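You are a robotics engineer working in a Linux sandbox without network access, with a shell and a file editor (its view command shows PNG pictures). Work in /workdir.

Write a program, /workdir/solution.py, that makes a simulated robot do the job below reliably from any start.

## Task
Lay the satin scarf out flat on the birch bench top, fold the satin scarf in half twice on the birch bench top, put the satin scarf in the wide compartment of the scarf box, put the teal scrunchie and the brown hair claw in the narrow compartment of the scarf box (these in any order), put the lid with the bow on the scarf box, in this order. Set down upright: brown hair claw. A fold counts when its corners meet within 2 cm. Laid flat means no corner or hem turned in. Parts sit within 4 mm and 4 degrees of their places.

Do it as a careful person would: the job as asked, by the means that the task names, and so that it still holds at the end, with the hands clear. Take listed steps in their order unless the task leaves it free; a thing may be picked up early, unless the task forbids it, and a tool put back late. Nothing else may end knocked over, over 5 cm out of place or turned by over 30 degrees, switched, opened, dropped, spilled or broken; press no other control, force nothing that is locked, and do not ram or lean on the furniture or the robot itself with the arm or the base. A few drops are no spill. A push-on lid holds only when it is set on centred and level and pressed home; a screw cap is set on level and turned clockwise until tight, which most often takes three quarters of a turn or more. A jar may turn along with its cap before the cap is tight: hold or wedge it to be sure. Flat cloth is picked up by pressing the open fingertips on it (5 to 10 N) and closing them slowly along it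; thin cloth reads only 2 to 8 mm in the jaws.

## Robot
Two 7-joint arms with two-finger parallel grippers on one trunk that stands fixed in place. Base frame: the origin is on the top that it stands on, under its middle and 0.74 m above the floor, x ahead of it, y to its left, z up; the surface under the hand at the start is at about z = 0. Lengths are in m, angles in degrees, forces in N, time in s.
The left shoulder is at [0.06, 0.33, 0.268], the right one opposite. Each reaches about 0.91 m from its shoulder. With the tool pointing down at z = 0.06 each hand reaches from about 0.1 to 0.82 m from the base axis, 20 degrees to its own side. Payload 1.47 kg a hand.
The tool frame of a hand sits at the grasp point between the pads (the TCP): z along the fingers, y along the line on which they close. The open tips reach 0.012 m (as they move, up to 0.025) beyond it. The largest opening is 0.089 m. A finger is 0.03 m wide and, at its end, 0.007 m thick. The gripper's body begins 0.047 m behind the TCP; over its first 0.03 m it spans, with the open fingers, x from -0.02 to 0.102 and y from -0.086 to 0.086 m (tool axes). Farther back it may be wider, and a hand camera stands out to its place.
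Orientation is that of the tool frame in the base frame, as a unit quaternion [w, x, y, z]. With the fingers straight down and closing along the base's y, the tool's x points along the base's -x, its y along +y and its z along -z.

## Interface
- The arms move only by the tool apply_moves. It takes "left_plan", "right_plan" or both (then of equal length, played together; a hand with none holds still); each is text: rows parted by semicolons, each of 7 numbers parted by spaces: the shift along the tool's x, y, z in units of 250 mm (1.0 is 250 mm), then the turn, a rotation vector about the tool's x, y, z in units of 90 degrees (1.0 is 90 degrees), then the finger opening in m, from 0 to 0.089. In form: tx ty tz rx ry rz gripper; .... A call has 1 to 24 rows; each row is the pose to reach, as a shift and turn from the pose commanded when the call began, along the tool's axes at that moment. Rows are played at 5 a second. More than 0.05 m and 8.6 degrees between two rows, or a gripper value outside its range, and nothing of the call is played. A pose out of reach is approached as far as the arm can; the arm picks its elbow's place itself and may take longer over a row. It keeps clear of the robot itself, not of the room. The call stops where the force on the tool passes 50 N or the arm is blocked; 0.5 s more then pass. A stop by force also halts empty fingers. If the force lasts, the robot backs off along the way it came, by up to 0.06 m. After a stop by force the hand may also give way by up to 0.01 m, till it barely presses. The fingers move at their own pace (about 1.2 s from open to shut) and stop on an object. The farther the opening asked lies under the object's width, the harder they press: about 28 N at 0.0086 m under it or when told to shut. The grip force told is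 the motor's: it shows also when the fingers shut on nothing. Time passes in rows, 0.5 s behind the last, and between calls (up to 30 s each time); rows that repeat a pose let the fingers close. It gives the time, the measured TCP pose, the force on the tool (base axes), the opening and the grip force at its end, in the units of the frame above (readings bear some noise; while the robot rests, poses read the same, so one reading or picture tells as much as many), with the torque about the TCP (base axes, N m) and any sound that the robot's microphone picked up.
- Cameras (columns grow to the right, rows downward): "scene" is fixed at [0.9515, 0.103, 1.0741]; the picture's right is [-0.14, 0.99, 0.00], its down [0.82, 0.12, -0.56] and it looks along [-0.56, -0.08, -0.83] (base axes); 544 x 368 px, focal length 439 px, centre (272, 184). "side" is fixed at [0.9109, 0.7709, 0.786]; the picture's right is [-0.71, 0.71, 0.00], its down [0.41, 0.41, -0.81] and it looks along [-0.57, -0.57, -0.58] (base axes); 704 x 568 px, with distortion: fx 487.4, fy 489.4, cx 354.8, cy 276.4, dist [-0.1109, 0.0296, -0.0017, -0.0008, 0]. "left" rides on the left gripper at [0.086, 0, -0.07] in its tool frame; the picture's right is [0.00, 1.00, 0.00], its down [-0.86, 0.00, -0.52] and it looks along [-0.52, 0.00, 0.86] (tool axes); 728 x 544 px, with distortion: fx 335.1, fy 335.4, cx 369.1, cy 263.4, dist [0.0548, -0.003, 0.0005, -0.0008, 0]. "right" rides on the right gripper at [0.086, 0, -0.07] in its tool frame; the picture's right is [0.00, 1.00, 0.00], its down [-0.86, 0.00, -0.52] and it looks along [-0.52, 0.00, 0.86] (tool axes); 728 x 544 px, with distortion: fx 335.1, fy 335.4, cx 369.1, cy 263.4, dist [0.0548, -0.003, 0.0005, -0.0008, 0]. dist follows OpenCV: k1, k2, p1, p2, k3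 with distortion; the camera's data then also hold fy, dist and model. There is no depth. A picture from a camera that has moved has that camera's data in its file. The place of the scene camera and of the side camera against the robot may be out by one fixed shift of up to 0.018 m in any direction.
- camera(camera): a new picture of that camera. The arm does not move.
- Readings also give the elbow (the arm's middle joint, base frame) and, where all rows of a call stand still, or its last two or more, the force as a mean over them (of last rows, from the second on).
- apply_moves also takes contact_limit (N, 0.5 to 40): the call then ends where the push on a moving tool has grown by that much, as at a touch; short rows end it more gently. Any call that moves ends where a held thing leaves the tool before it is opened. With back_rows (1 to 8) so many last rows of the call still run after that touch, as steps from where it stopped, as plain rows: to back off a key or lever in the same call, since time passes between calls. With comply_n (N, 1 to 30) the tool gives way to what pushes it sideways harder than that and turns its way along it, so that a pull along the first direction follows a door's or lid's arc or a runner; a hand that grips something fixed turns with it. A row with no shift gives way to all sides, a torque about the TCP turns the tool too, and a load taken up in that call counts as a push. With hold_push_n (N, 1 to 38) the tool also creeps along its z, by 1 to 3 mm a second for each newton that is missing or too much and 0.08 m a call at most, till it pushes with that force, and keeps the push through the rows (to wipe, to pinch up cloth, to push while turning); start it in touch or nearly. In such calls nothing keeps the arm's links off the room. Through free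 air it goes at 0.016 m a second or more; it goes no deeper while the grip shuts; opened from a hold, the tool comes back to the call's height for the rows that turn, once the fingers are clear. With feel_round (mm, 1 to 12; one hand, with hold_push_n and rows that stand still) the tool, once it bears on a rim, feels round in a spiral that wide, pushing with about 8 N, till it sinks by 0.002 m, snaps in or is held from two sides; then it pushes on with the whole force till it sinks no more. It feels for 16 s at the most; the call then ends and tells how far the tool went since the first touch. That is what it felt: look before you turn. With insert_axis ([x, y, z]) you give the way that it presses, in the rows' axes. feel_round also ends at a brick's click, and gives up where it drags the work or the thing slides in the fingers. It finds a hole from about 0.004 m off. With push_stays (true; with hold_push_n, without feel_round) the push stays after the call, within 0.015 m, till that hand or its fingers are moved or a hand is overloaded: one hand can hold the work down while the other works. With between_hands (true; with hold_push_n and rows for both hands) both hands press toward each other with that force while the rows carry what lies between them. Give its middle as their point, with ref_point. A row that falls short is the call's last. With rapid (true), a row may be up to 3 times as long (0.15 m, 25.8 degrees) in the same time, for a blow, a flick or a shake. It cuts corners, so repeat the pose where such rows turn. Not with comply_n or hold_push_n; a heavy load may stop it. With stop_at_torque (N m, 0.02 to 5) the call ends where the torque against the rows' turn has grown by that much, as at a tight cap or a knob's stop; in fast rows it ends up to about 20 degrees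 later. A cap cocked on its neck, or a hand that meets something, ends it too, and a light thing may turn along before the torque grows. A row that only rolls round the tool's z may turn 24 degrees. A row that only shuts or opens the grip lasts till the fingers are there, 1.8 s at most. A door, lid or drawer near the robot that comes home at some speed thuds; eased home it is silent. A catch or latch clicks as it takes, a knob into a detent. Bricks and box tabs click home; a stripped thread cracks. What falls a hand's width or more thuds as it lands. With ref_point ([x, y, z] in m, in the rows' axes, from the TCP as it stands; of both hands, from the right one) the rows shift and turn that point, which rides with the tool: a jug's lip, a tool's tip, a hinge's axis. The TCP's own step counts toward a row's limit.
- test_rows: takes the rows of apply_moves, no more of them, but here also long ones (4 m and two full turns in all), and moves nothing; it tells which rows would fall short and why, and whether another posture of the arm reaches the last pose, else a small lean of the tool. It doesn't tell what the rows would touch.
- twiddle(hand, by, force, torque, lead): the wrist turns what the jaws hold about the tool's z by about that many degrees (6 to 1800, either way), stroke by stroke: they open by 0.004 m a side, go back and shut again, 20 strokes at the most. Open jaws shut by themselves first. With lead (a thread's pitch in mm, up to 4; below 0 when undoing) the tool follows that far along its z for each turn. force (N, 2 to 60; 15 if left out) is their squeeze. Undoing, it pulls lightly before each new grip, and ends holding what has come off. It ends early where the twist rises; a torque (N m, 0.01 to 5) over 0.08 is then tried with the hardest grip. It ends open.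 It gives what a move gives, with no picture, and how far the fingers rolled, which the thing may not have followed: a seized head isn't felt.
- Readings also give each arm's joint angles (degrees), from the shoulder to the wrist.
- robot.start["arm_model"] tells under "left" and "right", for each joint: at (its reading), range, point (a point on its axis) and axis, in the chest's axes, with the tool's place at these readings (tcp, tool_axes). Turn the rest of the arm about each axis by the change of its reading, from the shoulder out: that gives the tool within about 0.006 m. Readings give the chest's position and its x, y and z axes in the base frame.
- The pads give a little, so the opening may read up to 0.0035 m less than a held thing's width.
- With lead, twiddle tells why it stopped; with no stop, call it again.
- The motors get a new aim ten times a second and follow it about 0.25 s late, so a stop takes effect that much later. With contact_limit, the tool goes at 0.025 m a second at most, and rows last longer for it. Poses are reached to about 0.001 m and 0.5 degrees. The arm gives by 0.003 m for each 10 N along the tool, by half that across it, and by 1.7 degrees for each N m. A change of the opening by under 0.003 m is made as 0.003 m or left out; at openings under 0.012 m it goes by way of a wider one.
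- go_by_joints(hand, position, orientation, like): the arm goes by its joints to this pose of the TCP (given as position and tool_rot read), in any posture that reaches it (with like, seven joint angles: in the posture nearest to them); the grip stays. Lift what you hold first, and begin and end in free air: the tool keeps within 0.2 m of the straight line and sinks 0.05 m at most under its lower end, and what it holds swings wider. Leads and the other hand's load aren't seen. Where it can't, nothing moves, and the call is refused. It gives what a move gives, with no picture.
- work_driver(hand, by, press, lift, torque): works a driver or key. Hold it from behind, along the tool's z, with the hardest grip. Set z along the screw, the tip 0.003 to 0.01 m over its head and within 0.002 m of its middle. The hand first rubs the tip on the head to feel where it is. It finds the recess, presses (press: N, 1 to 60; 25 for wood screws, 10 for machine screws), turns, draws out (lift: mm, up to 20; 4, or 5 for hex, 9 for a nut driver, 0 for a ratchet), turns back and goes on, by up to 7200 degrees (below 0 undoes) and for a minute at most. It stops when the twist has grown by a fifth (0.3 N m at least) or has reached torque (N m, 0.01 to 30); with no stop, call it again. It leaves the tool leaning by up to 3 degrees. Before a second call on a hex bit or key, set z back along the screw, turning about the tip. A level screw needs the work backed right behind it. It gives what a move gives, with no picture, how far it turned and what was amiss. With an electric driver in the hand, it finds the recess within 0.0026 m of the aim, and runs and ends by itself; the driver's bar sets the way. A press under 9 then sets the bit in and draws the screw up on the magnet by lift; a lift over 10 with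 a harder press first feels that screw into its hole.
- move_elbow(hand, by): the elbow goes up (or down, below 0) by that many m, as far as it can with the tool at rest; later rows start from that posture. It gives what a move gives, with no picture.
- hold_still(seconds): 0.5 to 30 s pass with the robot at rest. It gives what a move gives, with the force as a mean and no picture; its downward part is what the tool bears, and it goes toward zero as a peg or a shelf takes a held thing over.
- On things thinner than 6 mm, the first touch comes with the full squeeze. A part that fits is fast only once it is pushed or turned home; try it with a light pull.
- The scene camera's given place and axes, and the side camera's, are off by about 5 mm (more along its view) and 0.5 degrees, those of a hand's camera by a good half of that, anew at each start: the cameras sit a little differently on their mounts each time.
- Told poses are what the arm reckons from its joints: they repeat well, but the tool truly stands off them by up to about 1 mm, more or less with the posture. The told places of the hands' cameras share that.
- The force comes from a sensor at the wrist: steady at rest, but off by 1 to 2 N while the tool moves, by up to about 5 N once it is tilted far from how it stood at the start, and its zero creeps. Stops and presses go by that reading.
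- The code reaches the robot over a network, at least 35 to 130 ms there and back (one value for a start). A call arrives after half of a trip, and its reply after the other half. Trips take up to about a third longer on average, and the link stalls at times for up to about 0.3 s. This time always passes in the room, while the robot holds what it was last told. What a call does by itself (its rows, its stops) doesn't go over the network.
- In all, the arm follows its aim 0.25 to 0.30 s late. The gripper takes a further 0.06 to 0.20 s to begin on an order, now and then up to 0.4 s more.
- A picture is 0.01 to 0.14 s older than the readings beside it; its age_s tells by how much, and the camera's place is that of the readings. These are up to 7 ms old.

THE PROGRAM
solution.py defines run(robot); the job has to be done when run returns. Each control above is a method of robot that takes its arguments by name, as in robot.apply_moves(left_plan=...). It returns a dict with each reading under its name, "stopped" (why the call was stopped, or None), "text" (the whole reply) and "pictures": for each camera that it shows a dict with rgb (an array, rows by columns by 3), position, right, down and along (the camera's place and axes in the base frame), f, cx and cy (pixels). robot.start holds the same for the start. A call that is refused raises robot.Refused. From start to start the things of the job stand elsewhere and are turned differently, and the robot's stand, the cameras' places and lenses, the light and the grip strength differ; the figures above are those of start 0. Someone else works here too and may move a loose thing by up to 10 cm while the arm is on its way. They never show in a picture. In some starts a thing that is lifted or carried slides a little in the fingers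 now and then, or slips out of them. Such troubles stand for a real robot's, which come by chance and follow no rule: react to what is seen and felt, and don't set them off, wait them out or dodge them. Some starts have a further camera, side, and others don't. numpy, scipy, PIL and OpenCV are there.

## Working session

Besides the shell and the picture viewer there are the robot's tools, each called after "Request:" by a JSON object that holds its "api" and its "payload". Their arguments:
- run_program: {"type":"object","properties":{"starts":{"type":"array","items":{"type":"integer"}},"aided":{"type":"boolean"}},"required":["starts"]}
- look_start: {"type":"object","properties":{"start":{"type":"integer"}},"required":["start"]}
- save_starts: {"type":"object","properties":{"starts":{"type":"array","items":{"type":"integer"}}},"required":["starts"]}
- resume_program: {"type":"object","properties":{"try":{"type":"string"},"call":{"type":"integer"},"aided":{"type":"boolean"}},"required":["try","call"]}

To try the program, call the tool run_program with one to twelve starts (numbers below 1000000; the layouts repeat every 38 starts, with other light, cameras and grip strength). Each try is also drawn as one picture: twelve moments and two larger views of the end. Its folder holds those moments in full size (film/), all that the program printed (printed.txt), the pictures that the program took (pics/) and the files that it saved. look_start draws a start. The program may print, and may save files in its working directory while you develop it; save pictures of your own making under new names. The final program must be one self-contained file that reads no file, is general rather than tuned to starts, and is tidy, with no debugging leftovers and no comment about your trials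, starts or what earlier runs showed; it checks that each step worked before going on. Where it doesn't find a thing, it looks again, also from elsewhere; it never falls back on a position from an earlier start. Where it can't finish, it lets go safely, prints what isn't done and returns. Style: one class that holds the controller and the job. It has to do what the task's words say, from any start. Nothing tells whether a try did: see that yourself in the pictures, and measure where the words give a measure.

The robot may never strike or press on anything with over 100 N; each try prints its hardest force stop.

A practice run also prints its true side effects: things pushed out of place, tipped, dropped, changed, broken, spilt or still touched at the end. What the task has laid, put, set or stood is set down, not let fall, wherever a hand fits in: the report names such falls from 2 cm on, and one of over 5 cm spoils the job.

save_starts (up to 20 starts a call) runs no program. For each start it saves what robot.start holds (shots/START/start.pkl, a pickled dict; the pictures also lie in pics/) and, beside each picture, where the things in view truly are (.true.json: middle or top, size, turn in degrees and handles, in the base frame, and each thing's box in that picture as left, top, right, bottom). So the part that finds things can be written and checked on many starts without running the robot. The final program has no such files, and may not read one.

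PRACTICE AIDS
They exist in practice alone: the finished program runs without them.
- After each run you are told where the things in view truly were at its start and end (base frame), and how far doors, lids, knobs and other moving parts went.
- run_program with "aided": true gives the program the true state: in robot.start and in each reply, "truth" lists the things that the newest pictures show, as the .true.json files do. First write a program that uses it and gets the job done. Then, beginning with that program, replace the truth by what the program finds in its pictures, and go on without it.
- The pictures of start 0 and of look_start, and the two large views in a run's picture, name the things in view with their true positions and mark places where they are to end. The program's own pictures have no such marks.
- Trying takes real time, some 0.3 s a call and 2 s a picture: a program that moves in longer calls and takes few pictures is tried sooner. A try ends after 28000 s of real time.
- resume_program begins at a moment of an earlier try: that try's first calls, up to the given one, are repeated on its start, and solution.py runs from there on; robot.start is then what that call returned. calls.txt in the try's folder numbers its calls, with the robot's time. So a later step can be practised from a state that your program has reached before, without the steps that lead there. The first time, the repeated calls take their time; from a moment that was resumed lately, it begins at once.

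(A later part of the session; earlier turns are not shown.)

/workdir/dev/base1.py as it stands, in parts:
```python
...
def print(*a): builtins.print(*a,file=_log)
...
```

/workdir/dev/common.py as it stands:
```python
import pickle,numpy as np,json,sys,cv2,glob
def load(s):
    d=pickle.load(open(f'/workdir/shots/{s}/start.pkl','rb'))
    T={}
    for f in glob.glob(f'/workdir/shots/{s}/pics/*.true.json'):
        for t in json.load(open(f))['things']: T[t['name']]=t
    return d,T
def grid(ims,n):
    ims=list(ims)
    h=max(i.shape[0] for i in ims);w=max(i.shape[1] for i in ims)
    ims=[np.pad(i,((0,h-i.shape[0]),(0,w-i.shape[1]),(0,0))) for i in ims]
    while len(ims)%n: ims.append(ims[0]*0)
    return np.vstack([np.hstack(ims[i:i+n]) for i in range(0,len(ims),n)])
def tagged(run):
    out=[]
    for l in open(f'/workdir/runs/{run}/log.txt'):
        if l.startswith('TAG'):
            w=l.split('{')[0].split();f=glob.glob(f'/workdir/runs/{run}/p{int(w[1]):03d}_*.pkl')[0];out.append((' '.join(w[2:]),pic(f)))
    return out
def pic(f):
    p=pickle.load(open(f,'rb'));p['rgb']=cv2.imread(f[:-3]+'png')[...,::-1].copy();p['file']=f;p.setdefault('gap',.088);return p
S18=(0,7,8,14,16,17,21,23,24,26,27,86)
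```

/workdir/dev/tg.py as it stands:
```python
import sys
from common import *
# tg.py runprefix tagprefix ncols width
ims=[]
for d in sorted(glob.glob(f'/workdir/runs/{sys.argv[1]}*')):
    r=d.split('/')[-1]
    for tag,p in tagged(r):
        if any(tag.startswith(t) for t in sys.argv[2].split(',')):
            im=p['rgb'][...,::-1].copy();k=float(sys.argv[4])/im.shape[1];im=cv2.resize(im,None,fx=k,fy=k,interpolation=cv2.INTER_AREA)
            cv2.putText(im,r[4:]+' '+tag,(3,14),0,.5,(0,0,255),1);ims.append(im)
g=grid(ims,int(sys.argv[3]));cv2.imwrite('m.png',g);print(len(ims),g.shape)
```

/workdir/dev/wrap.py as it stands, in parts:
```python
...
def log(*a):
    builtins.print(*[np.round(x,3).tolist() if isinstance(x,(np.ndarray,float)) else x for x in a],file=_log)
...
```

```bash
cd /workdir/dev; cat src_023/g_fold.py; grep -n "FOLD\|CREASE\|PLOUGH" src_023/a_head.py src_020/a_head.py; echo ------; cat e16.py; echo -----; cat wrap.py; cat mk.sh
```

```text
    # ---- Folding. Both hands lift the scarf by its middle line, so that its halves hang together, and lay it down so.

    def fold_lays(self, layers):
        """The lays that end a fold, each with the cost of the step that follows it."""
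        hang, lays = (SCARF - FOLD_BITE[layers]) / 2 + 0.003, []
        for ahead in way(self.work_turn + np.arange(0, 360, 90)):
            lay = Lay(self.work_place + 0.11 * ahead, ahead, 0.0, hang, 0.19, lean=15, drag=0.04 + 0.03 * layers)
            middle = lay.end - (hang - SCARF / 4) * ahead
            if layers == 1:
                half = middle + np.array([[-1, -2], [1, -2], [1, 2], [-1, 2]]) @ [ahead, leftward(ahead)] * SCARF / 4
                cost = min(self.easiest({hand: self.pinch_poses(*grip) for hand, grip in grips.items()})[0]
                           for grips in self.fold_grips(half, 2))
            else:
                cost = self.plan_boxing(middle + SCARF / 4 * ahead, -ahead)[0]
            lays.append((cost / 2, lay))
        return lays

    @staticmethod
    def fold_grips(corners, layers):
        """The pairs of grips, by hand, on a line that halves two long sides."""
        for ring in (np.roll(corners, edge, axis=0) for edge in range(4)):
            near, far = ring[:2], ring[:1:-1]
            if length(far - near).min() > 0.75 * SCARF:
                ends, across = (near + far) / 2, unit(np.sum(far - near, axis=0))
                places = ends + FOLD_INSET[layers] * unit(ends[::-1] - ends)
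                yield {hand: (place, across) for hand, place in zip(HANDS, places)}

    def plan_fold(self, outline, layers):
        """The cost, the grip poses by hand and the lay of the easiest fold."""
        lays, plans = self.fold_lays(layers), []
        for grips in self.fold_grips(self.corners_of(outline), layers):
            turns = [wrap(heading(lay.ahead) - heading(grips["left"][1]), 180) for _, lay in lays]
            plans.append(self.plan_carry(grips, [(cost + 0.02 * abs(turn), lay._replace(turn=turn))
                                                 for turn, (cost, lay) in zip(turns, lays)]))
        return min(plans, key=lambda plan: plan[0], default=(np.inf, None, None))

    def halves(self, hand):
        """How far the cloth reaches over the bench to either side of a hand that has lifted its middle a little."""
        picture, steps = self.picture(hand), np.arange(0.07, 0.19, 0.001)
        ridge = unit(self.aim[OTHER[hand]][:2] - self.aim[hand][:2])
        starts = self.aim[hand][:2] + np.linspace(-0.005, 0.02, 7)[:, None, None] * ridge
        lines = [starts + side * steps[:, None] * leftward(ridge) for side in (1, -1)]
        teal = np.array([self.sampled(picture, self.teal(picture), places, 0.002)[0] > 0.5 for places in lines])
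        return np.median((teal * steps).max(axis=2), axis=1)

    def held_evenly(self, layers, tolerance):
        """Whether the hands have taken up all layers, and as much cloth from one side as from the other."""
        if not all(0.0009 < self.gap(hand) < 0.006 for hand in HANDS):
            return False
        self.move({hand: shifted(self.aim[hand], z=0.05 - 0.016 * layers) for hand in HANDS}, step=0.01)
        halves = np.array([self.halves(hand) for hand in HANDS])
        return np.ptp(halves, axis=1).max() < tolerance and halves.mean(axis=1).max() < (SCARF - FOLD_BITE[layers]) / 2 + 0.014

    def put_back(self, poses, bite):
        """Lower the pinched cloth and smooth the pleat out again."""
        self.move({hand: shifted(poses[hand], z=0.0005) for hand in poses}, step=0.012, contact_limit=10)
        self.slide_jaws(list(poses), np.arange(0.014, min(bite + 0.025, OPEN), 0.008))

    def fold(self, outline, layers):
        """Fold the scarf in half; gives its new outline."""
        for tolerance in (0.009, 0.01, 0.012, 0.014):
            strain, poses, lay = self.plan_fold(outline, layers)
            if strain > 3 * MAX_STRAIN:
                break
            self.pinch(poses, FOLD_BITE[layers], push=6 + 2 * layers)
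            if self.held_evenly(layers, tolerance):
                self.carry(poses, lay, stretch=0.99)
                self.fold_ways.append(heading(-lay.ahead))
                outline = self.look_at_scarf()[0]
                break
            self.put_back(poses, FOLD_BITE[layers])
            outline = self.look_at_scarf()[0]
        if not self.is_folded(outline, layers):
            raise Unfinished("the corners of a fold do not meet")
        return outline

    def is_folded(self, outline, times):
        """Whether the outline is the oblong of a scarf folded so many times."""
        corners = self.corners_of(outline)
        excess = np.sort(length(corners - np.roll(corners, 1, axis=0))) - SCARF / np.array([2, 2, times, times])
        share = self.area(outline) * 2**times / SCARF**2
        return abs(share - 1) < 0.03 + 0.03 * times and -0.022 < excess.min() < excess.max() < 0.014

    # ---- The folded scarf goes into the box, hanging from the middle of its last crease.

    def plan_boxing(self, crease, inward):
        hang, lays = SCARF / 2 - CREASE_DEPTH + 0.008, []
        for ahead in way(self.places["box"][3] + np.arange(0, 360, 90)):
            turn = wrap(heading(-ahead) - heading(inward))
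            end = self.in_box(WIDE_MIDDLE) + (hang - SCARF / 4 + 0.003) * ahead
            lays.append((0.003 * abs(turn), Lay(end, ahead, turn, hang, 0.23, FLOOR + 0.003, 10)))
        return self.plan_carry({"left": (crease + CREASE_DEPTH * inward, inward)}, lays)

    def lift_into_box(self, outline):
        corners = self.corners_of(outline)
        sides = np.roll(corners, -1, axis=0) - corners
        edge = np.argmax(leftward(sides) @ way(self.fold_ways[-1]))
        inward = leftward(unit(sides[edge]))
        _, poses, lay = self.plan_boxing(corners[edge] + sides[edge] / 2, inward)
        ploughing = {hand: poses[hand] + pose((0, 0), 0.001, 0, -CREASE_LEAN * inward) for hand in poses}
        if self.pinch(ploughing, CREASE_BITE, sweep=inward, push=12):
            self.carry(poses, lay, opening=0.016)

    def box_scarf(self):
        outline = self.fold(self.fold(self.lay_flat(), 1), 2)
        for _ in range(3):
            self.lift_into_box(outline)
            outline = self.look_at_scarf()[0]
            if not self.is_folded(outline, 2):
                break
            if outside(outline, self.in_box(WIDE_MIDDLE), self.places["box"][3], (0.21, 0.21)).max() < 0.008:
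                return
        raise Unfinished("the scarf does not lie folded in the wide compartment")

src_023/a_head.py:40:FOLD_INSET = {1: 0.06, 2: 0.027}
src_023/a_head.py:41:FOLD_BITE = {1: BITE, 2: 0.069}
src_023/a_head.py:42:CREASE_DEPTH, CREASE_BITE, CREASE_LEAN = 0.04, 0.057, 3
src_020/a_head.py:39:FOLD_DEPTH = 0.04
src_020/a_head.py:40:FOLD_INSET = 0.019
src_020/a_head.py:41:FOLD_ARC = np.array([[0, 0], [0.1, 0.04], [0.3, 0.088], [0.5, 0.116], [0.72, 0.092], [0.92, 0.036], [1, 0.0065]])
------


JOB=[];CAP=340
class Cap(Exception): pass
def mm(v): return str(np.int32(np.round(np.array(v)*1e3)).tolist()).replace(',','')
class Dev(ScarfJob):
    mode=0
    def tc(s): return np.array(s.robot.T['satin scarf']['own_corners'])
    def errs(s): return np.sort([length(a-b) for a,b in itertools.combinations(s.tc(),2)])
    def snap(s,u,o=None):
        C=s.tc()[s.I,:2];C=C-(C.mean(0) if o is None else o);return mm(C@u)+mm(C@leftward(u))
    def lies_flat(s,o):
        log('flat?',round(s.area(o)/.1225,2));r=super().lies_flat(o)
        if s.robot.t>CAP-(30 if r else 60): raise Cap
        return r
    def withdraw(s,g): log('NOTE wd#%d'%s.robot.n,*[h for h in HANDS if s.wound_up(h)]);super().withdraw(g)
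    def shake_out(s,o): super().shake_out(o);log('SHAKE')
    def slide_jaws(s,*a,**k):
        if k: log('NOTE jam')
        super().slide_jaws(*a,**k)
    def close(s,tag,d): s.look_down(s.scarf_place,d);log('TAG',s.robot.n,tag)
    def fold_over(s,corners,layers):
        c,P,near,far=s.plan_fold(corners,layers);s.u=u=unit((far-near).sum(0));C=s.tc()[:,:2];s.o=far.mean(0);C=C-C.mean(0);top=C@u<0
        if layers==1: s.I=np.argsort(2*(C@leftward(u)>0)+~top);s.tops=top
        else: s.I=np.argsort(2*~top+(s.tops==top))
        log('FOLD',layers,'d',mm(FOLD_DEPTH[layers]),'t=%.0f #%d'%(s.robot.t,s.robot.n),int(heading(u)),'%.1f'%c,s.snap(u,s.o));s.mode=layers
        super().fold_over(corners,layers);s.mode=0
    def plough(s,poses,inward,depth,layers):
        C=s.tc()[s.I];r=super().plough(poses,inward,depth,layers)
        for h in poses: s.picture(h);log('TAG',s.robot.n,'pin%d %s'%(layers,mm(depth)))
        D=s.tc()[s.I];log('HELD',*['%.1f'%(s.gap(h)*1e3) for h in poses],mm((D-C)[:,:2]@inward),'z'+mm(D[:,2]));return r
    def pay_out(s,ends):
        if s.mode: log('SNAP z'+mm(s.tc()[s.I,2]));s.picture('scene');log('SNAP low',s.snap(s.u,s.o))
        super().pay_out(ends)
    def is_folded(s,o,n):
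        r=super().is_folded(o,n);c=s.corners_of(o);e=s.errs()[[1,5][n-1]]
        log('ERR',r,mm(e),mm(length(c-np.roll(c,1,0))),round(s.area(o)*2**n/.1225,2),s.snap(s.u,s.o))
        log('TAG',s.robot.n,'fold%d %s'%(n,mm(e)));return e<.045
    def xfer(s,outline,name):
        side,depth,lean,push=dict(A=(1,.03,0,10),B=(1,.022,0,10),C=(1,.04,-1,16),D=(-1,.037,2.5,10))[name]
        globals()['PLOUGH_PUSH']=push;PLOUGH_LEAN[4]=lean
        corners=s.corners_of(outline);sides=np.roll(corners,-1,0)-corners;edge=np.argmax(side*leftward(sides)@s.u)
        crease,inward=corners[edge]+sides[edge]/2,leftward(unit(sides[edge]));s.u=side*inward
        hang=SCARF/2-depth+.008;lay=Lay(s.work_place-(hang-SCARF/4+.003)*inward,-inward,0,hang,.2,.003*(side>0),10)
        c,poses,lay=min((s.plan_carry({h:(crease+depth*inward,inward)},[(0,lay)]) for h in HANDS),key=lambda p:p[0]);(hand,grip),=poses.items()
        s.travel({hand:shifted(grip,z=CLEAR_HEIGHT)},BITE);off=s.hem_offset(s.picture(hand),crease,-inward,.008 if side>0 else .002);poses={hand:shifted(grip,off)}
        log('XFER',name,'#%d'%s.robot.n,'%.1f'%c,mm(off@inward),s.snap(s.u))
        if s.plough(poses,inward,depth,4):
            path=s.carry_path(hand,poses[hand],poses[hand][:2],lay)
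            s.move({hand:path[2:8]},step=.04);s.picture('scene');log('TAG',s.robot.n,'hang');log('SNAP hang',mm(.2-s.tc()[s.I,2]),s.snap(s.u))
            s.move({hand:path[8:]});s.picture('scene');log('SNAP laid',s.snap(s.u))
            if side>0: s.let_go({hand:-inward},.016)
            else: s.pay_out({hand:s.aim[hand]+pose(-(depth+.014)*inward,0,0,10*inward)})
            s.scarf_place=s.work_place
        o=s.look_at_scarf()[0];e=s.errs()[5];c=s.corners_of(o);log('TAG',s.robot.n,'xfer %s %s'%(name,mm(e)))
        log('ERR',mm(e),s.snap(s.u),mm(length(c-np.roll(c,1,0))),'at',mm((c.mean(0)-s.work_place)@inward))
        if e>.06: raise Cap
        return o
def main(robot,start):
    j=Dev(robot);JOB.append(j);FOLD_DEPTH[1]=(.025,.035)[start%2];FOLD_DEPTH[2]=(.028,.037)[start//2%2]
    j.survey()
    for _ in range(3):
        if j.attempt(j.make_room) is None: break
    try:
        while True:
            try: o=j.fold(j.fold(j.lay_flat(),1),2);break
            except Unfinished as e: log('STEP',e,'t=%.0f'%robot.t);j.attempt(j.release)
        for name in ('ABDCDA','BCDADB','CADBDC')[start%3]*2:
            if robot.t>CAP-20: break
            o=j.xfer(o,name)
    except Cap: pass
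-----

import os,re,time,pickle,traceback,builtins
_log=open('log.txt','w',buffering=1)
def log(*a):
    builtins.print(*[np.round(x,3).tolist() if isinstance(x,(np.ndarray,float)) else x for x in a],file=_log)
class Spy:
    def __init__(s,robot):
        s.r=robot;s.start=dict(robot.start);s.Refused=robot.Refused;s.n=0;s.T={};s.t0=time.time();s.note(s.start)
        if 'left_position' not in s.start: s.start.update(robot.hold_still(seconds=.5))
        s.start.setdefault('arm_model',{'left':{'point':[[.06,.33,0]]},'right':{'point':[[.06,-.33,0]]}})
        s.t=s.start['time_s'];s.last=s.start
    def note(s,r):
        for t in r.get('truth',[]): s.T[t['name']]=t
    def camera(s,camera):
        r=s.r.camera(camera=camera);s.n+=1;s.note(r);p=dict(r['pictures'][camera],camera=camera,gap=s.last.get(camera+'_finger_gap'),truth=dict(s.T))
        cv2.imwrite('p%03d_%s.png'%(s.n,camera),p.pop('rgb')[...,::-1]);pickle.dump(p,open('p%03d_%s.pkl'%(s.n,camera),'wb'))
        t=s.T.get('satin scarf',{})
        log('  pic',s.n,camera,t.get('own_corners'),t.get('lies_open'),t.get('top_z'));return r
    def __getattr__(s,name):
        def call(**k):
            w=time.time();r=getattr(s.r,name)(**k);s.n+=1
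            if 'time_s' in r:
                hs=[h for h in HANDS if h+'_plan' in k] or HANDS
                log('    #%d %s rows %d %s t=%.0f dt=%.1f w=%.0f'%(s.n,name[:5],k.get(hs[0]+'_plan','').count(';')+1,{a:b for a,b in k.items() if 'plan' not in a} or '',r['time_s'],r['time_s']-s.t,time.time()-w),
                    *['|%s %s F%s gap %s/%s J%s'%(h[0],np.round(r[h+'_position'],3).tolist(),r[h+'_wrist_force'],r[h+'_finger_gap'],r[h+'_finger_force'],np.int32(r[h+'_joint angles']).tolist()) for h in hs])
                s.t=r['time_s'];s.last=r
                x=[l for l in r['text'].split('\n') if not re.match(r'(left_|right_|chest|time_s|left joints|right joints)',l)]
                if x: log('   !',s.n,' / '.join(x)[:260])
            return r
        return call
def traced(cls,names):
    for n in names:
        def mk(f,n):
            def g(self,*a,**k):
                log('>',n,'#%d'%self.robot.n);r=f(self,*a,**k)
                if r is not None and len(repr(r))<200: log('<',n,r)
                return r
            return g
        if hasattr(cls,n): setattr(cls,n,mk(getattr(cls,n),n))
def run(robot):
    start=int(re.findall(r'start(\d+)',os.getcwd())[0]);spy=Spy(robot)
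    try: main(spy,start)
    except Exception: log('CRASH',traceback.format_exc());builtins.print('crash')
    log('END t=%.0f wall=%.0f'%(spy.t,time.time()-spy.t0))
#!/bin/bash
# mk.sh experiment.py : dev build;  mk.sh : final build
cd /workdir
if [ -z "$1" ]; then cat dev/src/*.py > solution.py; else cat dev/src/*.py dev/wrap.py dev/$1 > solution.py; fi
cat dev/src/*.py > dev/job.py; python3 -m py_compile solution.py && rm -rf __pycache__; date
```

```bash
cd /workdir/dev; cat v3.py; cat sm.sh; python3 v3.py 2>&1 | head -60; cat src_020/g_fold.py | head -75
```

```text
from common import *
import re
from job import unit,length,leftward
for run,lean in (('020',22),('024',10)):
  for d in sorted(glob.glob('/workdir/runs/%s*'%run)):
    L=open(d+'/log.txt').read().split('\n');cur=None
    for i,l in enumerate(L):
        m=re.match(r'FOLD (\d)( d (\d+))?',l)
        if m: cur=dict(n=int(m[1]),D=int(m[3] or 37+3*int(m[1])),pics=[],hands=[],held=None)
        if cur is None: continue
        m=re.match(r'  pic \d+ \w+ (\[\[.*\]\])',l)
        if m: cur['pics'].append(np.array(eval(m[1])))
        if l.startswith('    #'):
            h=re.findall(r'\|[lr] (\[.*?\])',l)
            if len(h)==2: cur['hands'].append(np.array([eval(x) for x in h]))
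        if l.startswith('HELD') and cur['held'] is None: cur['held']=cur['hands'][-1]
        if re.match(r'SNAP (92|low)',l): cur['low']=(cur['hands'][-1],cur['pics'][-1],cur['pics'][-2 if run=='024' else -1],cur['hands'][-2])
        if l.startswith('ERR') and 'low' in cur:
            H,C,C92,H92=cur['low'];C0=cur['pics'][0];F=cur['pics'][-1];u=unit((H-cur['held'])[:,:2].sum(0));v=leftward(u);out=[]
            top=(C0[:,:2]-C0[:,:2].mean(0))@u<0
            if length((H-cur['held'])[:,:2]).min()>.2:
              for k in range(2):
                near=np.abs((C0[:,:2]-H[k,:2])@v)<.06
                if not (near&top).any() or not (near&~top).any(): continue
                t=lambda X,s:X[near&s,:2].mean(0)
                depth=(cur['held'][k,:2]-t(C0,top))@u;tip=H[k,:2]-.026*np.sin(np.radians(lean))*u
                x=(t(C,~top)-tip)@u-depth;e=(t(F,top)-t(F,~top))@u
                out.append('D%3d s92%3d slow%3d sfin%3d x%4d e%4d r%4d v%4d|'%tuple(np.round(1e3*np.array([depth,(t(C92,~top)-t(C0,~top))@u,(t(C,~top)-t(C0,~top))@u,(t(F,~top)-t(C0,~top))@u,x,e,e+x,(t(F,top)-t(F,~top))@v]))))
              print(run,d[-3:],cur['n'],*out)
            cur=None
#!/bin/bash
for d in /workdir/runs/$1*; do echo -n "== $(basename $d)"; grep -E '^(SNAP|RELAY|STEP|WORK|FOLD|OFF|XFER|LID|SHAKE|NOTE|flat\?|ERR|HELD|END|CRASH|\w+Error)|left the tool|blocked|other arm|out of reach|leant' $d/log.txt | grep -vE "${2:-^zzz}" | sed -E 's/flat\? ([0-9.]+).*/A\1/; s/ *! ([0-9]+).*leant.*/LEANT#\1/; s/ *! ([0-9]+).*stopped in row ([0-9]+) \((.).*left the tool.*/LOST\3#\1/; s/ *! ([0-9]+).*other arm.*/MEET#\1/; s/ *! ([0-9]+).*out of reach.*/REACH#\1/;  s/ *! ([0-9]+).*blocked.*/BLOCK#\1/; s/^(FOLD|XFER)/@\1/; s/^SNAP //; s/^OFF //; s/^STEP (survey|make_room|put_in_narrow \w+) ok.*/|/; s/^STEP/|/;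 s/0\.([0-9])/.\1/g' | tr '\n' ' ' | sed 's/@/\n /g; s/, /,/g; s/\] \[/][/g'; echo; done
020 134 1 D 40 s92 -1 slow -1 sfin  0 x   0 e -61 r -61 v  -2| D 39 s92  8 slow  8 sfin 30 x   3 e -91 r -88 v  -4|
020 134 2 D 42 s92 12 slow 12 sfin118 x  -3 e -78 r -80 v  84|
020 134 1 D 41 s92 -1 slow -1 sfin -2 x   3 e   1 r   4 v  -4| D 37 s92  8 slow  8 sfin 21 x   0 e -36 r -36 v  -4|
020 134 2 D 41 s92  3 slow  3 sfin 49 x   5 e  -9 r  -4 v  14|
020 137 1 D 38 s92 -1 slow -1 sfin  0 x   8 e  -9 r  -1 v  -5| D 36 s92  9 slow  9 sfin 24 x   3 e -12 r  -9 v  -1|
020 137 2 D 43 s92  5 slow  5 sfin 12 x   3 e  -8 r  -6 v   1|
020 137 1 D 39 s92 10 slow 10 sfin 46 x  -2 e -13 r -15 v   1| D 38 s92  3 slow  3 sfin  2 x  10 e -24 r -14 v  -6|
020 137 2 D 38 s92 -5 slow -5 sfin-12 x  14 e   8 r  22 v -11|
020 164 1 D 41 s92 -2 slow -2 sfin  8 x   8 e  -3 r   5 v  -7| D 40 s92 18 slow 18 sfin 24 x   2 e -10 r  -8 v   1|
020 164 2 D 40 s92 -1 slow -1 sfin -4 x   4 e -75 r -72 v -60|
020 t52 1 D 39 s92  6 slow  6 sfin 13 x   6 e  -1 r   6 v   4| D 40 s92  0 slow  0 sfin  1 x   9 e  -5 r   3 v   4|
020 t52 2 D 43 s92  4 slow  4 sfin  8 x   2 e -11 r  -9 v  -7|
020 t59 1 D 41 s92  0 slow  0 sfin -1 x   9 e   3 r  12 v  -3| D 38 s92  8 slow  8 sfin 25 x   4 e  -4 r   1 v   2|
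020 t59 2 D 44 s92  7 slow  7 sfin 15 x   0 e  -7 r  -7 v   1|
020 t59 1 D 39 s92  4 slow  4 sfin 10 x   6 e  -4 r   2 v   2| D 40 s92  3 slow  3 sfin  3 x  -1 e   4 r   3 v   0|
020 t59 2 D 41 s92  0 slow  0 sfin  4 x   5 e  -4 r   2 v  -6|
020 t81 1 D 39 s92  4 slow  4 sfin 62 x   6 e -87 r -81 v  23| D 41 s92 -1 slow -1 sfin-10 x   4 e -77 r -73 v  14|
020 t81 2 D 41 s92  7 slow  7 sfin 20 x   4 e -13 r  -9 v  19|
020 t81 1 D 41 s92 -3 slow -3 sfin-80 x   8 e-101 r -93 v -43| D 38 s92  0 slow  0 sfin-317 x  13 e-220 r-207 v 224|
020 t89 1 D 41 s92 -1 slow -1 sfin-12 x   2 e -74 r -72 v  18| D 36 s92 -2 slow -2 sfin 66 x  10 e -74 r -64 v  17|
020 t89 2 D 42 s92 -2 slow -2 sfin  3 x  10 e -24 r -14 v  35|
020 t98 1 D 39 s92 11 slow 11 sfin 22 x   5 e -62 r -57 v   8| D 40 s92 -5 slow -5 sfin -4 x   9 e -86 r -77 v   9|
020 t98 2 D 44 s92 15 slow 15 sfin 38 x  -4 e   2 r  -1 v -34|
020 t98 1 D 35 s92 -1 slow -1 sfin  2 x  15 e -18 r  -2 v   2| D 40 s92  6 slow  6 sfin  7 x   9 e   1 r  11 v   1|
020 t98 2 D 41 s92  7 slow  7 sfin 24 x  -7 e -14 r -21 v -29|
020 t98 1 D 41 s92  4 slow  4 sfin  6 x   8 e  -4 r   4 v   1| D 40 s92  1 slow  1 sfin  0 x   8 e   1 r   8 v  -4|
020 t98 2 D 41 s92  4 slow  4 sfin 14 x   1 e  -3 r  -3 v   0|
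024 570 1 D 24 s92 -3 slow  8 sfin  8 x   4 e  -5 r  -1 v  -8| D 21 s92  5 slow  3 sfin  3 x   3 e -14 r -11 v  -6|
024 570 2 D 30 s92  5 slow  8 sfin 51 x   8 e  -1 r   6 v   1|
024 571 1 D 31 s92  7 slow 16 sfin 53 x   3 e  -7 r  -4 v   1| D 32 s92  7 slow 15 sfin 21 x  10 e -19 r  -9 v   1|
024 571 2 D 35 s92 17 slow 23 sfin 26 x  15 e -30 r -14 v   3|
024 572 1 D 24 s92  7 slow  9 sfin  9 x   1 e -12 r -11 v   2| D 28 s92  3 slow 22 sfin 24 x   8 e  -9 r  -1 v  -2|
024 572 2 D 28 s92  9 slow 28 sfin 55 x  17 e  -6 r  10 v   4|
024 573 1 D 35 s92  5 slow  8 sfin  6 x   0 e  -9 r  -9 v   0| D 31 s92  6 slow 12 sfin 57 x  12 e -15 r  -3 v  -1|
024 573 2 D 24 s92 13 slow 30 sfin 31 x  19 e -14 r   4 v   0|
024 576 1 D 23 s92  1 slow  6 sfin 31 x   4 e  -1 r   3 v   4| D 23 s92 -6 slow  8 sfin 24 x  13 e   9 r  22 v  14|
024 576 2 D 26 s92  1 slow  5 sfin  6 x  -2 e -92 r -94 v -67|
024 579 1 D 25 s92  6 slow 12 sfin 13 x  18 e -20 r  -2 v  -2| D 33 s92  5 slow 12 sfin 14 x   5 e  -7 r  -2 v  -5|
024 580 1 D 25 s92 -4 slow -5 sfin 16 x  -2 e   7 r   6 v  -4| D 22 s92  4 slow 15 sfin 44 x  15 e  -5 r  10 v  -2|
024 580 2 D 25 s92  4 slow  9 sfin  9 x   4 e -77 r -73 v -58|
024 582 1 D 24 s92 -2 slow  3 sfin 35 x   4 e  -1 r   3 v   1| D 28 s92  1 slow  4 sfin  8 x  -3 e   3 r   0 v  -1|
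024 582 2 D 32 s92  7 slow 11 sfin 48 x   7 e  15 r  22 v -13|
024 589 1 D 35 s92  7 slow 14 sfin 16 x   1 e -10 r  -9 v   5| D 35 s92  5 slow 13 sfin 13 x   6 e -13 r  -7 v   2|
024 589 2 D 24 s92  4 slow 15 sfin 14 x  12 e  -7 r   5 v  -3|
024 591 1 D 32 s92  8 slow 11 sfin  6 x   6 e -15 r  -9 v  -6| D 31 s92  5 slow  8 sfin 66 x   6 e  -9 r  -3 v  -5|
024 591 2 D 37 s92  5 slow  7 sfin 19 x  -3 e-121 r-124 v  -6|
024 594 1 D 23 s92 -8 slow -5 sfin 33 x   3 e -17 r -13 v   5| D 27 s92 10 slow 29 sfin 22 x  14 e -54 r -40 v  12|
    # ---- Folding. Both hands pinch one edge at its ends and bring it over to the opposite edge.

    def fold_paths(self, near, far, layers):
        """The strain and the paths, by hand, that bring two corners onto two others."""
        ahead, plans = unit(np.sum(far - near, axis=0)), []
        depth = FOLD_DEPTH + 0.003 * (layers - 1)
        for hands, lean in itertools.product((HANDS, HANDS[::-1]), (22, 11)):
            choices = {}
            for hand, corner, goal, other in zip(hands, near, far, near[::-1]):
                span = goal - corner - (2 * depth + 0.003) * ahead
                arc = np.array([pose(share * span, z, 0, share**2 * lean * ahead) for share, z in FOLD_ARC])
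                arc[-1, 2] += 0.004 * (layers - 1) + 0.0002 * (22 - lean)
                grips = self.pinch_poses(corner + depth * ahead + FOLD_INSET * unit(other - corner), ahead, 0.2)
                choices[hand] = [(cost + 0.1 * (22 - lean), grip + arc) for cost, grip in grips]
            plans.append(self.easiest(choices))
        return min(plans, key=lambda plan: plan[0])

    def plan_fold(self, corners, layers):
        """The cost of the best fold with what follows it, its paths, and the corners that move and that stay."""
        plans = []
        for ring in (np.roll(corners, -edge, axis=0) for edge in range(4)):
            near, far = ring[:2], ring[:1:-1]
            crease = (near + far) / 2
            if length(far - near).min() > 0.75 * SCARF:
                cost, paths = self.fold_paths(near, far, layers)
                cost += 2 * over(cost, MAX_STRAIN) + 400 * over(0.012, self.room(ring).min())
                if layers == 1:
                    cost += self.plan_fold(np.vstack([crease, ring[2:]]), 2)[0]
                else:
                    cost += self.plan_boxing(crease.mean(axis=0), unit(np.sum(far - near, axis=0)))[0] / 2
                plans.append((cost, paths, near, far))
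        return min(plans, key=lambda plan: plan[0])

    def corner_offset(self, picture, corner, outward, sideways):
        """How far a corner of the cloth lies from where it was thought to be, by the two hems that meet in it."""
        steps, offset = np.arange(-0.022, 0.03, 0.0005), np.zeros(2)
        for out, along, inset in ((outward, sideways, FOLD_INSET), (sideways, outward, 0.022)):
            places = corner - np.linspace(inset - 0.007, inset + 0.007, 7)[:, None, None] * along + steps[:, None] * out
            teal = self.sampled(picture, self.teal(picture), places, 0.002)[0] > 0.5
            hems = [steps[line].max() for line in teal if line[:5].any() and not line[-1]]
            offset += out * np.median(hems or 0)
        return offset

    def fold_over(self, corners, layers):
        """One go at a fold. The hems are measured anew before the pinch and again before the edge is set down."""
        def offsets(targets, outward):
            return np.array([self.corner_offset(self.picture(hand), target, outward, unit(target - other))
                             for hand, target, other in zip(paths, targets, targets[::-1])])

        _, paths, near, far = self.plan_fold(corners, layers)
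        ahead = self.fold_way = unit(np.sum(far - near, axis=0))
        self.travel({hand: shifted(path[0], z=CLEAR_HEIGHT) for hand, path in paths.items()}, BITE)
        at_start = offsets(near, -ahead)
        if length(at_start).max() > 0.02:
            return
        paths = {hand: shifted(path, offset) for (hand, path), offset in zip(paths.items(), at_start)}
        held = self.pinch({hand: path[0] for hand, path in paths.items()}, BITE + 0.003 * (layers - 1), sweep=ahead,
                          push=5 + 3 * layers)
        going = (len(held) == 2 and self.move({hand: path[1] for hand, path in paths.items()}, step=0.02)
                 and self.move({hand: path[2:-1] for hand, path in paths.items()}, step=0.025))
        if not going or len(self.holding(HANDS)) < 2:
            done = length(paths["left"][:, :3] - self.aim["left"][:3]).argmin()
            self.move({hand: shifted(path[done::-1], -0.003 * ahead, 0.007) for hand, path in paths.items()}, step=0.025)
            self.let_go({hand: -ahead for hand in paths}, BITE)
            return
        at_end = offsets(far, ahead)
        lengthwise = (at_end - at_start) @ ahead + 0.8 * np.clip(at_end @ ahead - 0.002, 0, 0.012) + 0.003 * layers - 0.005
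        sideways = np.mean(at_end - at_start, axis=0) @ leftward(ahead) * leftward(ahead)
        self.move({hand: shifted(path[-1], along * ahead + sideways) for (hand, path), along in zip(paths.items(), lengthwise)},
                  step=0.015)
        self.pay_out(ahead)

    def pay_out(self, ahead):
        """Open the jaws a little and draw them on, so that the gathered hem runs out flat."""
        rows = {hand: [shifted(self.aim[hand], step * ahead, 0.002) for step in np.linspace(0.004, 0.05, 7)] for hand in HANDS}
```

```bash
cd /workdir/dev; for d in /workdir/runs/022* /workdir/runs/024*; do awk -v D=$(basename $d) '/^XFER/{p=1;printf "\n%s %s",D,$0;next} p&&/^(HELD|SNAP|NOTE jam)/{printf " | %s",$0} p&&/^ERR/{printf " | %s",$0;p=0}' $d/log.txt; done | grep -E "^022|XFER A" | cut -c1-330; cat lg.sh; ./lg.sh 024_start579 105 111 260
```

```text
022_start459 XFER 2.4/12 37
022_start465 XFER 2.1/28 24
022_start505 XFER 3.6/4 17
022_start507 XFER 4.0/7 25
022_start513 XFER 2.1/28 18
024_start570 XFER A #173 0.1 -1 [-4 3 8 -7][2 -1 -6 5] | NOTE jam | HELD 11.2 [6 5 6 5] z[6 2 0 0] | SNAP hang [150 160 182 174] [12 2 7 -20][21 8 -18 -11] | SNAP laid [-7 1 19 -13][20 10 -15 -16] | ERR 45 [-8 1 20 -13][21 10 -15 -17] [185 169 172 172] at -6
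024_start573 XFER A #121 0.0 -1 [-12 -2 9 6][1 -1 -8 7] | HELD 3.6 [8 4 5 5] z[4 5 2 3] | SNAP hang [136 144 181 178] [12 10 -5 -17][9 5 -11 -3] | SNAP laid [-19 -14 18 14][9 3 -12 -1] | ERR 42 [-18 -13 18 13][9 3 -12 -1] [173 185 174 173] at 6
024_start582 XFER A #136 0.0 -3 [5 11 -7 -9][-6 -7 7 6] | HELD 3.6 [15 12 7 5] z[16 14 12 12] | SNAP hang [160 174 171 164] [9 10 -2 -18][-13 6 7 -1] | SNAP laid [1 12 -2 -10][-7 6 3 -2] | ERR 23 [0 12 -2 -10][-6 6 3 -2] [182 160 176 172] at 6
#!/bin/bash
# lg.sh run from to
awk -v a=$2 -v b=$3 '/^    #/{n=substr($1,2)+0} n>=a&&n<=b' /workdir/runs/$1/log.txt | sed -E 's/ J\[[^]]*\]//g; s/, /,/g; s/ apply rows/ r/; s/ dt=[0-9.]+ w=[0-9]+//; s/^ +//' | cut -c1-${4:-200}
#105 r 3  t=161 |l [0.266,-0.127,0.041] F[-0.4,0.1,0.0] gap 0.0481/0.0 |r [0.278,-0.257,0.043] F[-0.6,-0.1,0.2] gap 0.0476/0.0
#106 r 4 {'contact_limit': 14} t=162 |l [0.266,-0.128,0.026] F[-1.1,2.6,6.8] gap 0.0484/1.2 |r [0.278,-0.257,0.026] F[-1.2,0.3,4.6] gap 0.0481/0.7
#107 r 1  t=163 |l [0.266,-0.128,0.026] F[-1.5,4.1,9.1] gap 0.0484/1.4 |r [0.279,-0.257,0.026] F[-3.7,0.4,11.7] gap 0.0489/3.1
#108 r 11  t=165 |l [0.283,-0.129,0.028] F[-0.1,-0.3,1.2] gap 0.0031/7.4 |r [0.296,-0.256,0.028] F[-0.5,0.1,3.8] gap 0.0036/7.5
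! 108 stops so far: 1,the hardest at 50 N / stopped in row 10 (right hand): the force on the tool passed its limit at 50 N (the readings are from after the stop); the commanded pose is now the measured one
#109 r 1  t=166 |l [0.283,-0.129,0.028] F[-0.2,-0.2,1.1] gap 0.0031/7.7 |r [0.296,-0.256,0.028] F[-0.4,0.1,3.6] gap 0.0036/7.7
! 109 stops so far: 1,the hardest at 50 N
#110 r 2  t=167 |l [0.283,-0.128,0.042] F[-0.1,-0.2,0.1] gap 0.0031/7.4 |r [0.295,-0.256,0.041] F[-0.3,-0.2,0.0] gap 0.0036/7.8
! 110 stops so far: 1,the hardest at 50 N
pic 111 left [[0.607,-0.254,0.005],[0.601,-0.247,0.012],[0.295,-0.258,0.018],[0.295,-0.274,0.013]] 0.46 0.036
TAG 111 pin2 37
pic 112 right [[0.607,-0.254,0.005],[0.601,-0.247,0.012],[0.295,-0.258,0.018],[0.295,-0.274,0.013]] 0.46 0.036
TAG 112 pin2 37
HELD 3.1 3.6 [27 30 -4 -3] z[13 18 12 5]
```

```bash
cd /workdir/dev; cat > v5.py <<'E'
from common import *
import re
from job import unit,length,leftward
import itertools
for d in sorted(glob.glob('/workdir/runs/02[0-4]*')):
    L=open(d+'/log.txt').read().split('\n')
    for i,l in enumerate(L):
        if l.startswith('XFER') and (d[-12:-9]!='024' or 1):
            before=[x for x in L[:i] if x.startswith('ERR')][-1:]
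            after=[x for x in L[i:] if x.startswith('ERR')][:1]
            held=[x for x in L[i:i+40] if x.startswith('HELD')][:1]
            print(d[14:],l[:22],'|',*[x[4:70] for x in before],'|',*[x[5:12] for x in held],'|',*[x[4:70] for x in after])
E
python3 v5.py | cut -c1-210 | head -40; ls e1*.py
```

```text
020_start134 XFER 3 #294 0.2 0 | 2 True 31 [172 178 179 176] 1.0 | 1.5 | 3 183
020_start137 XFER 3 #137 0.1 -5 | 2 True 14 [173 179 179 172] 1.01 | 2.0 | 3 101
020_start137 XFER 3 #254 0.4 2 | 2 True 32 [160 177 171 188] 1.04 | 0.0 | 3 33
020_start137 XFER 3 #267 0.2 91 | 2 True 33 [163 177 168 184] 1.03 | 0.0 | 3 33
020_start137 XFER 3 #282 -0.2 1 | 2 True 33 [162 177 175 180] 1.03 | 0.8 | 3 33
020_start164 XFER 0 #125 0.0 9 | 2 True 181 [179 178 175 171] 1.01 | 0.0 | 3 182
020_start164 XFER 0 #139 0.0 7 | 2 True 182 [178 176 176 172] 1.02 | 0.0 | 3 182
020_start164 XFER 0 #153 0.0 6 | 2 True 182 [178 176 176 172] 1.01 | 0.0 | 3 182
020_start52 XFER 1 #129 0.0 -3 | 2 True 25 [179 176 173 172] 0.99 | 1.3 | 3 23
020_start52 XFER 1 #150 0.0 -4 | 2 True 23 [178 175 172 175] 1.0 | 0.0 | 3 23
020_start52 XFER 1 #165 0.0 -5 | 2 True 23 [177 175 173 177] 1.0 | 0.4 | 3 23
020_start59 XFER 1 #130 0.0 -10 | 2 True 12 [177 177 173 174] 1.0 | 0.0 | 3 11
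020_start59 XFER 1 #144 0.0 -10 | 2 True 11 [177 175 173 174] 1.01 | 0.0 | 3 11
020_start59 XFER 1 #159 0.0 -11 | 2 True 11 [177 177 173 174] 1.01 | 0.0 | 3 11
020_start59 XFER 1 #305 0.1 89 | 2 True 13 [172 175 173 176] 0.98 | |
020_start81 XFER 2 #173 0.1 8 | 2 True 121 [173 182 181 174] 1.04 | 1.5 | 3 223
020_start89 XFER 2 #152 0.1 17 | 2 True 129 [174 179 165 171] 0.98 | 1.9 | 3 131
020_start98 XFER 2 #110 0.2 -7 | 2 True 93 [175 177 174 172] 1.01 | 1.6 | 3 219
020_start98 XFER 2 #333 -0.4 -1 | 2 True 7 [176 177 169 169] 0.99 | 0.0 | 3 7
020_start98 XFER 2 #346 -0.1 -6 | 2 True 7 [168 177 171 170] 0.98 | 1.9 | 3 169
021_start160 XFER 0 0 #112 0.1 -3 | 2 True 13 [165 169 171 179] 1.0 | 2.3 | 3 25
021_start160 XFER 2 1 #128 0.3 84 | 3 25 | 2.0 | 3 180
021_start316 XFER 0 0 #160 0.3 -92 | 2 True 18 [181 174 173 171] 1.03 | 3.1 | 3 12
021_start316 XFER 3 1 #176 0.1 12 | 3 12 | 0.7 | 3 12
022_start459 XFER 2.4/12 37 | | |
022_start465 XFER 2.1/28 24 | | |
022_start505 XFER 3.6/4 17 | | |
022_start507 XFER 4.0/7 25 | | |
022_start513 XFER 2.1/28 18 | | |
023_start534 XFER #103 | True 56 [173 186 159 174] 1.06 [-2 13 -2 -9][-19 11 32 -24]z28 | 2.8 | True 69 [175 187 170 176] 1.06 [-13 -1 12 1][-19 6 40 -28]z36
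023_start534 XFER #236 | True 34 [168 176 174 178] 1.03 [12 11 -4 -20][3 7 -4 -6]z22 | 2.8 | True 28 [177 166 156 156] 0.96 [-16 9 5 2][-7 6 -1 2]z36
023_start537 XFER #215 | True 23 [172 171 166 180] 1.03 [-9 9 8 -7][9 -4 -7 2]z26 | 3.2 | True 19 [172 173 176 179] 1.03 [-11 6 4 1][7 0 -5 -2]z27
023_start539 XFER #287 | True 21 [163 178 172 178] 1.04 [-5 8 5 -8][-9 0 9 -1]z25 | 2.2 | True 31 [186 175 179 177] 1.08 [-21 8 7 6][-7 2 5 0]z43
023_start544 XFER #139 | True 43 [179 173 176 177] 1.04 [-1 14 11 -24][-11 7 15 -10]z28 | 2.3 | False 40 [175 145 169 186] 1.01 [-13 10 11 -8][-18 9 15 -6]z43
023_start546 XFER #171 | True 15 [179 174 174 173] 1.0 [2 1 6 -8][-3 4 2 -3]z26 | 3.1 | True 35 [178 174 182 175] 1.07 [-17 7 6 4][-16 8 3 4]z26
023_start553 XFER #141 | True 24 [181 173 173 174] 1.04 [0 13 -3 -10][-12 7 5 0]z24 | 2.4 | False 21 [182 177 185 161] 1.11 [-5 11 -3 -3][-13 1 6 6]z27
023_start553 XFER #237 | True 25 [167 171 174 180] 1.03 [-11 9 2 0][-9 4 8 -3]z29 | 10.0 | False 148 [168 174 128 161] 1.02 [29 -10 -48 28][-41 84 16 -58]z59
023_start556 XFER #280 | True 34 [177 172 177 162] 1.04 [-3 9 -6 0][-22 7 2 12]z44 | 2.3 | True 54 [169 175 177 172] 1.06 [-2 1 -3 4][-16 33 -14 -3]z43
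023_start559 XFER #162 | True 84 [175 170 182 175] 1.04 [28 23 4 -56][-1 -4 9 -4]z23 | 2.9 | True 21 [177 175 173 169] 1.02 [-8 11 -1 -2][-1 -8 1 8]z38
024_start570 XFER A #173 0.1 -1 [-4 | True 18 [167 175 174 176] 1.0 [45 52 58 42][93 91 86 95] | 11.2 [6 | 45 [-8 1 20 -13][21 10 -15 -17] [185 169 172 172] at -6
e1.py
e10.py
e11.py
e12.py
e13.py
e14.py
e15.py
e16.py
```

```bash
cd /workdir/dev; for d in /workdir/runs/024*; do awk -v D=$(basename $d) '/^XFER/{p=1;printf "\n%s %s",D,$0;next} p&&/^(HELD|SNAP hang|NOTE jam)/{printf " | %s",$0} p&&/^ERR/{printf " | %s",$0;p=0}' $d/log.txt; done | grep -E "XFER [BC]" | cut -c10-260; grep -n "XFER" -B12 -A6 e14.py | cut -c1-220 | head -40; python3 tg.py 024 pin4 4 380
```

```text
570 XFER B #193 0.1 3 [-9 0 21 -12][20 11 -13 -18] | HELD 2.4 [4 2 2 2] z[4 1 0 0] | SNAP hang [146 156 176 169] [6 5 2 -13][17 6 -15 -8] | ERR 42 [-9 -2 17 -6][16 6 -16 -6] [188 167 166 171] at -18
572 XFER C #123 0.0 -4 [-14 9 5 1][12 -7 -7 1] | NOTE jam | HELD 11.0 [-14 -11 -7 -7] z[4 5 3 4] | SNAP hang [136 199 200 187] [41 -16 11 -37][8 1 -3 -6] | ERR 73 [-24 11 39 -26][20 1 -16 -5] [99 172 166 188] at 47
573 XFER B #138 0.0 1 [-18 -13 18 13][10 4 -13 -1] | HELD 2.8 [3 3 4 3] z[0 2 1 2] | SNAP hang [136 142 175 176] [8 6 -3 -11][5 -4 -4 3] | ERR 35 [-16 -13 18 12][4 -2 -6 3] [172 181 176 180] at 0
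582 XFER B #154 0.1 1 [0 12 -2 -10][-6 6 3 -2] | HELD 2.9 [7 6 8 8] z[1 0 1 0] | SNAP hang [160 172 168 164] [7 9 0 -16][-10 8 3 -1] | ERR 21 [0 10 0 -10][-5 5 3 -3] [179 162 175 171] at -1
589 XFER B #106 0.0 -2 [-9 3 3 4][7 -10 -4 8] | HELD 1.9 [1 18 17 18] z[0 8 2 0] | SNAP hang [148 196 200 184] [46 5 -61 11][24 -11 -42 29] | ERR 108 [4 64 -42 -27][46 -25 -48 27] [213 151 181 144] at 3
57-        if j.attempt(j.make_room) is None: break
58-    c=j.corners_of(j.lay_flat());k,P,lay=j.plan_fold(c,1);C=j.tc()[:,:2];j.tops=(C-C.mean(0))@way(heading(lay.ahead)-lay.turn)<0
59-    j.fold_over(c,1);j.picture('scene');log('FOLD 1 t=%.0f'%robot.t,*j.got,mm(j.errs()[1]))
60-    while robot.t<430 and j.errs()[1]<.06:
61-        for at in (0,.075,-.075): j.trial(at,R)
62-        j.relay()
63-    if j.errs()[1]>.06: return
64-    bite=(.052,.07)[start//38%2];c,P,H,u,v=j.grips2(0,.025,9)
65-    lays=[(0,Lay(j.work_place+.06*a,a,0,.178-bite/2,.19,lean=15)) for a in (u,-u)];M=np.mean([p[:2] for p in P.values()],0)
66-    lay=min(lays,key=lambda l:j.strain({h:j.carry_path(h,P[h],M,l[1]) for h in P}))[1];j.scarf_place=M
67-    j.pinch(P,bite,push=11);j.carry(P,lay,stretch=.99);j.close('fold2');log('FOLD 2',bite,*j.got,mm(j.errs()[5]))
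68-    if j.errs()[5]<.06:
69:        j.lift_into_box(j.look_at_scarf()[0],-lay.ahead);j.close('xfer');log('XFER',*j.got,mm(j.errs()[5]))
10 (852, 1520, 3)
```

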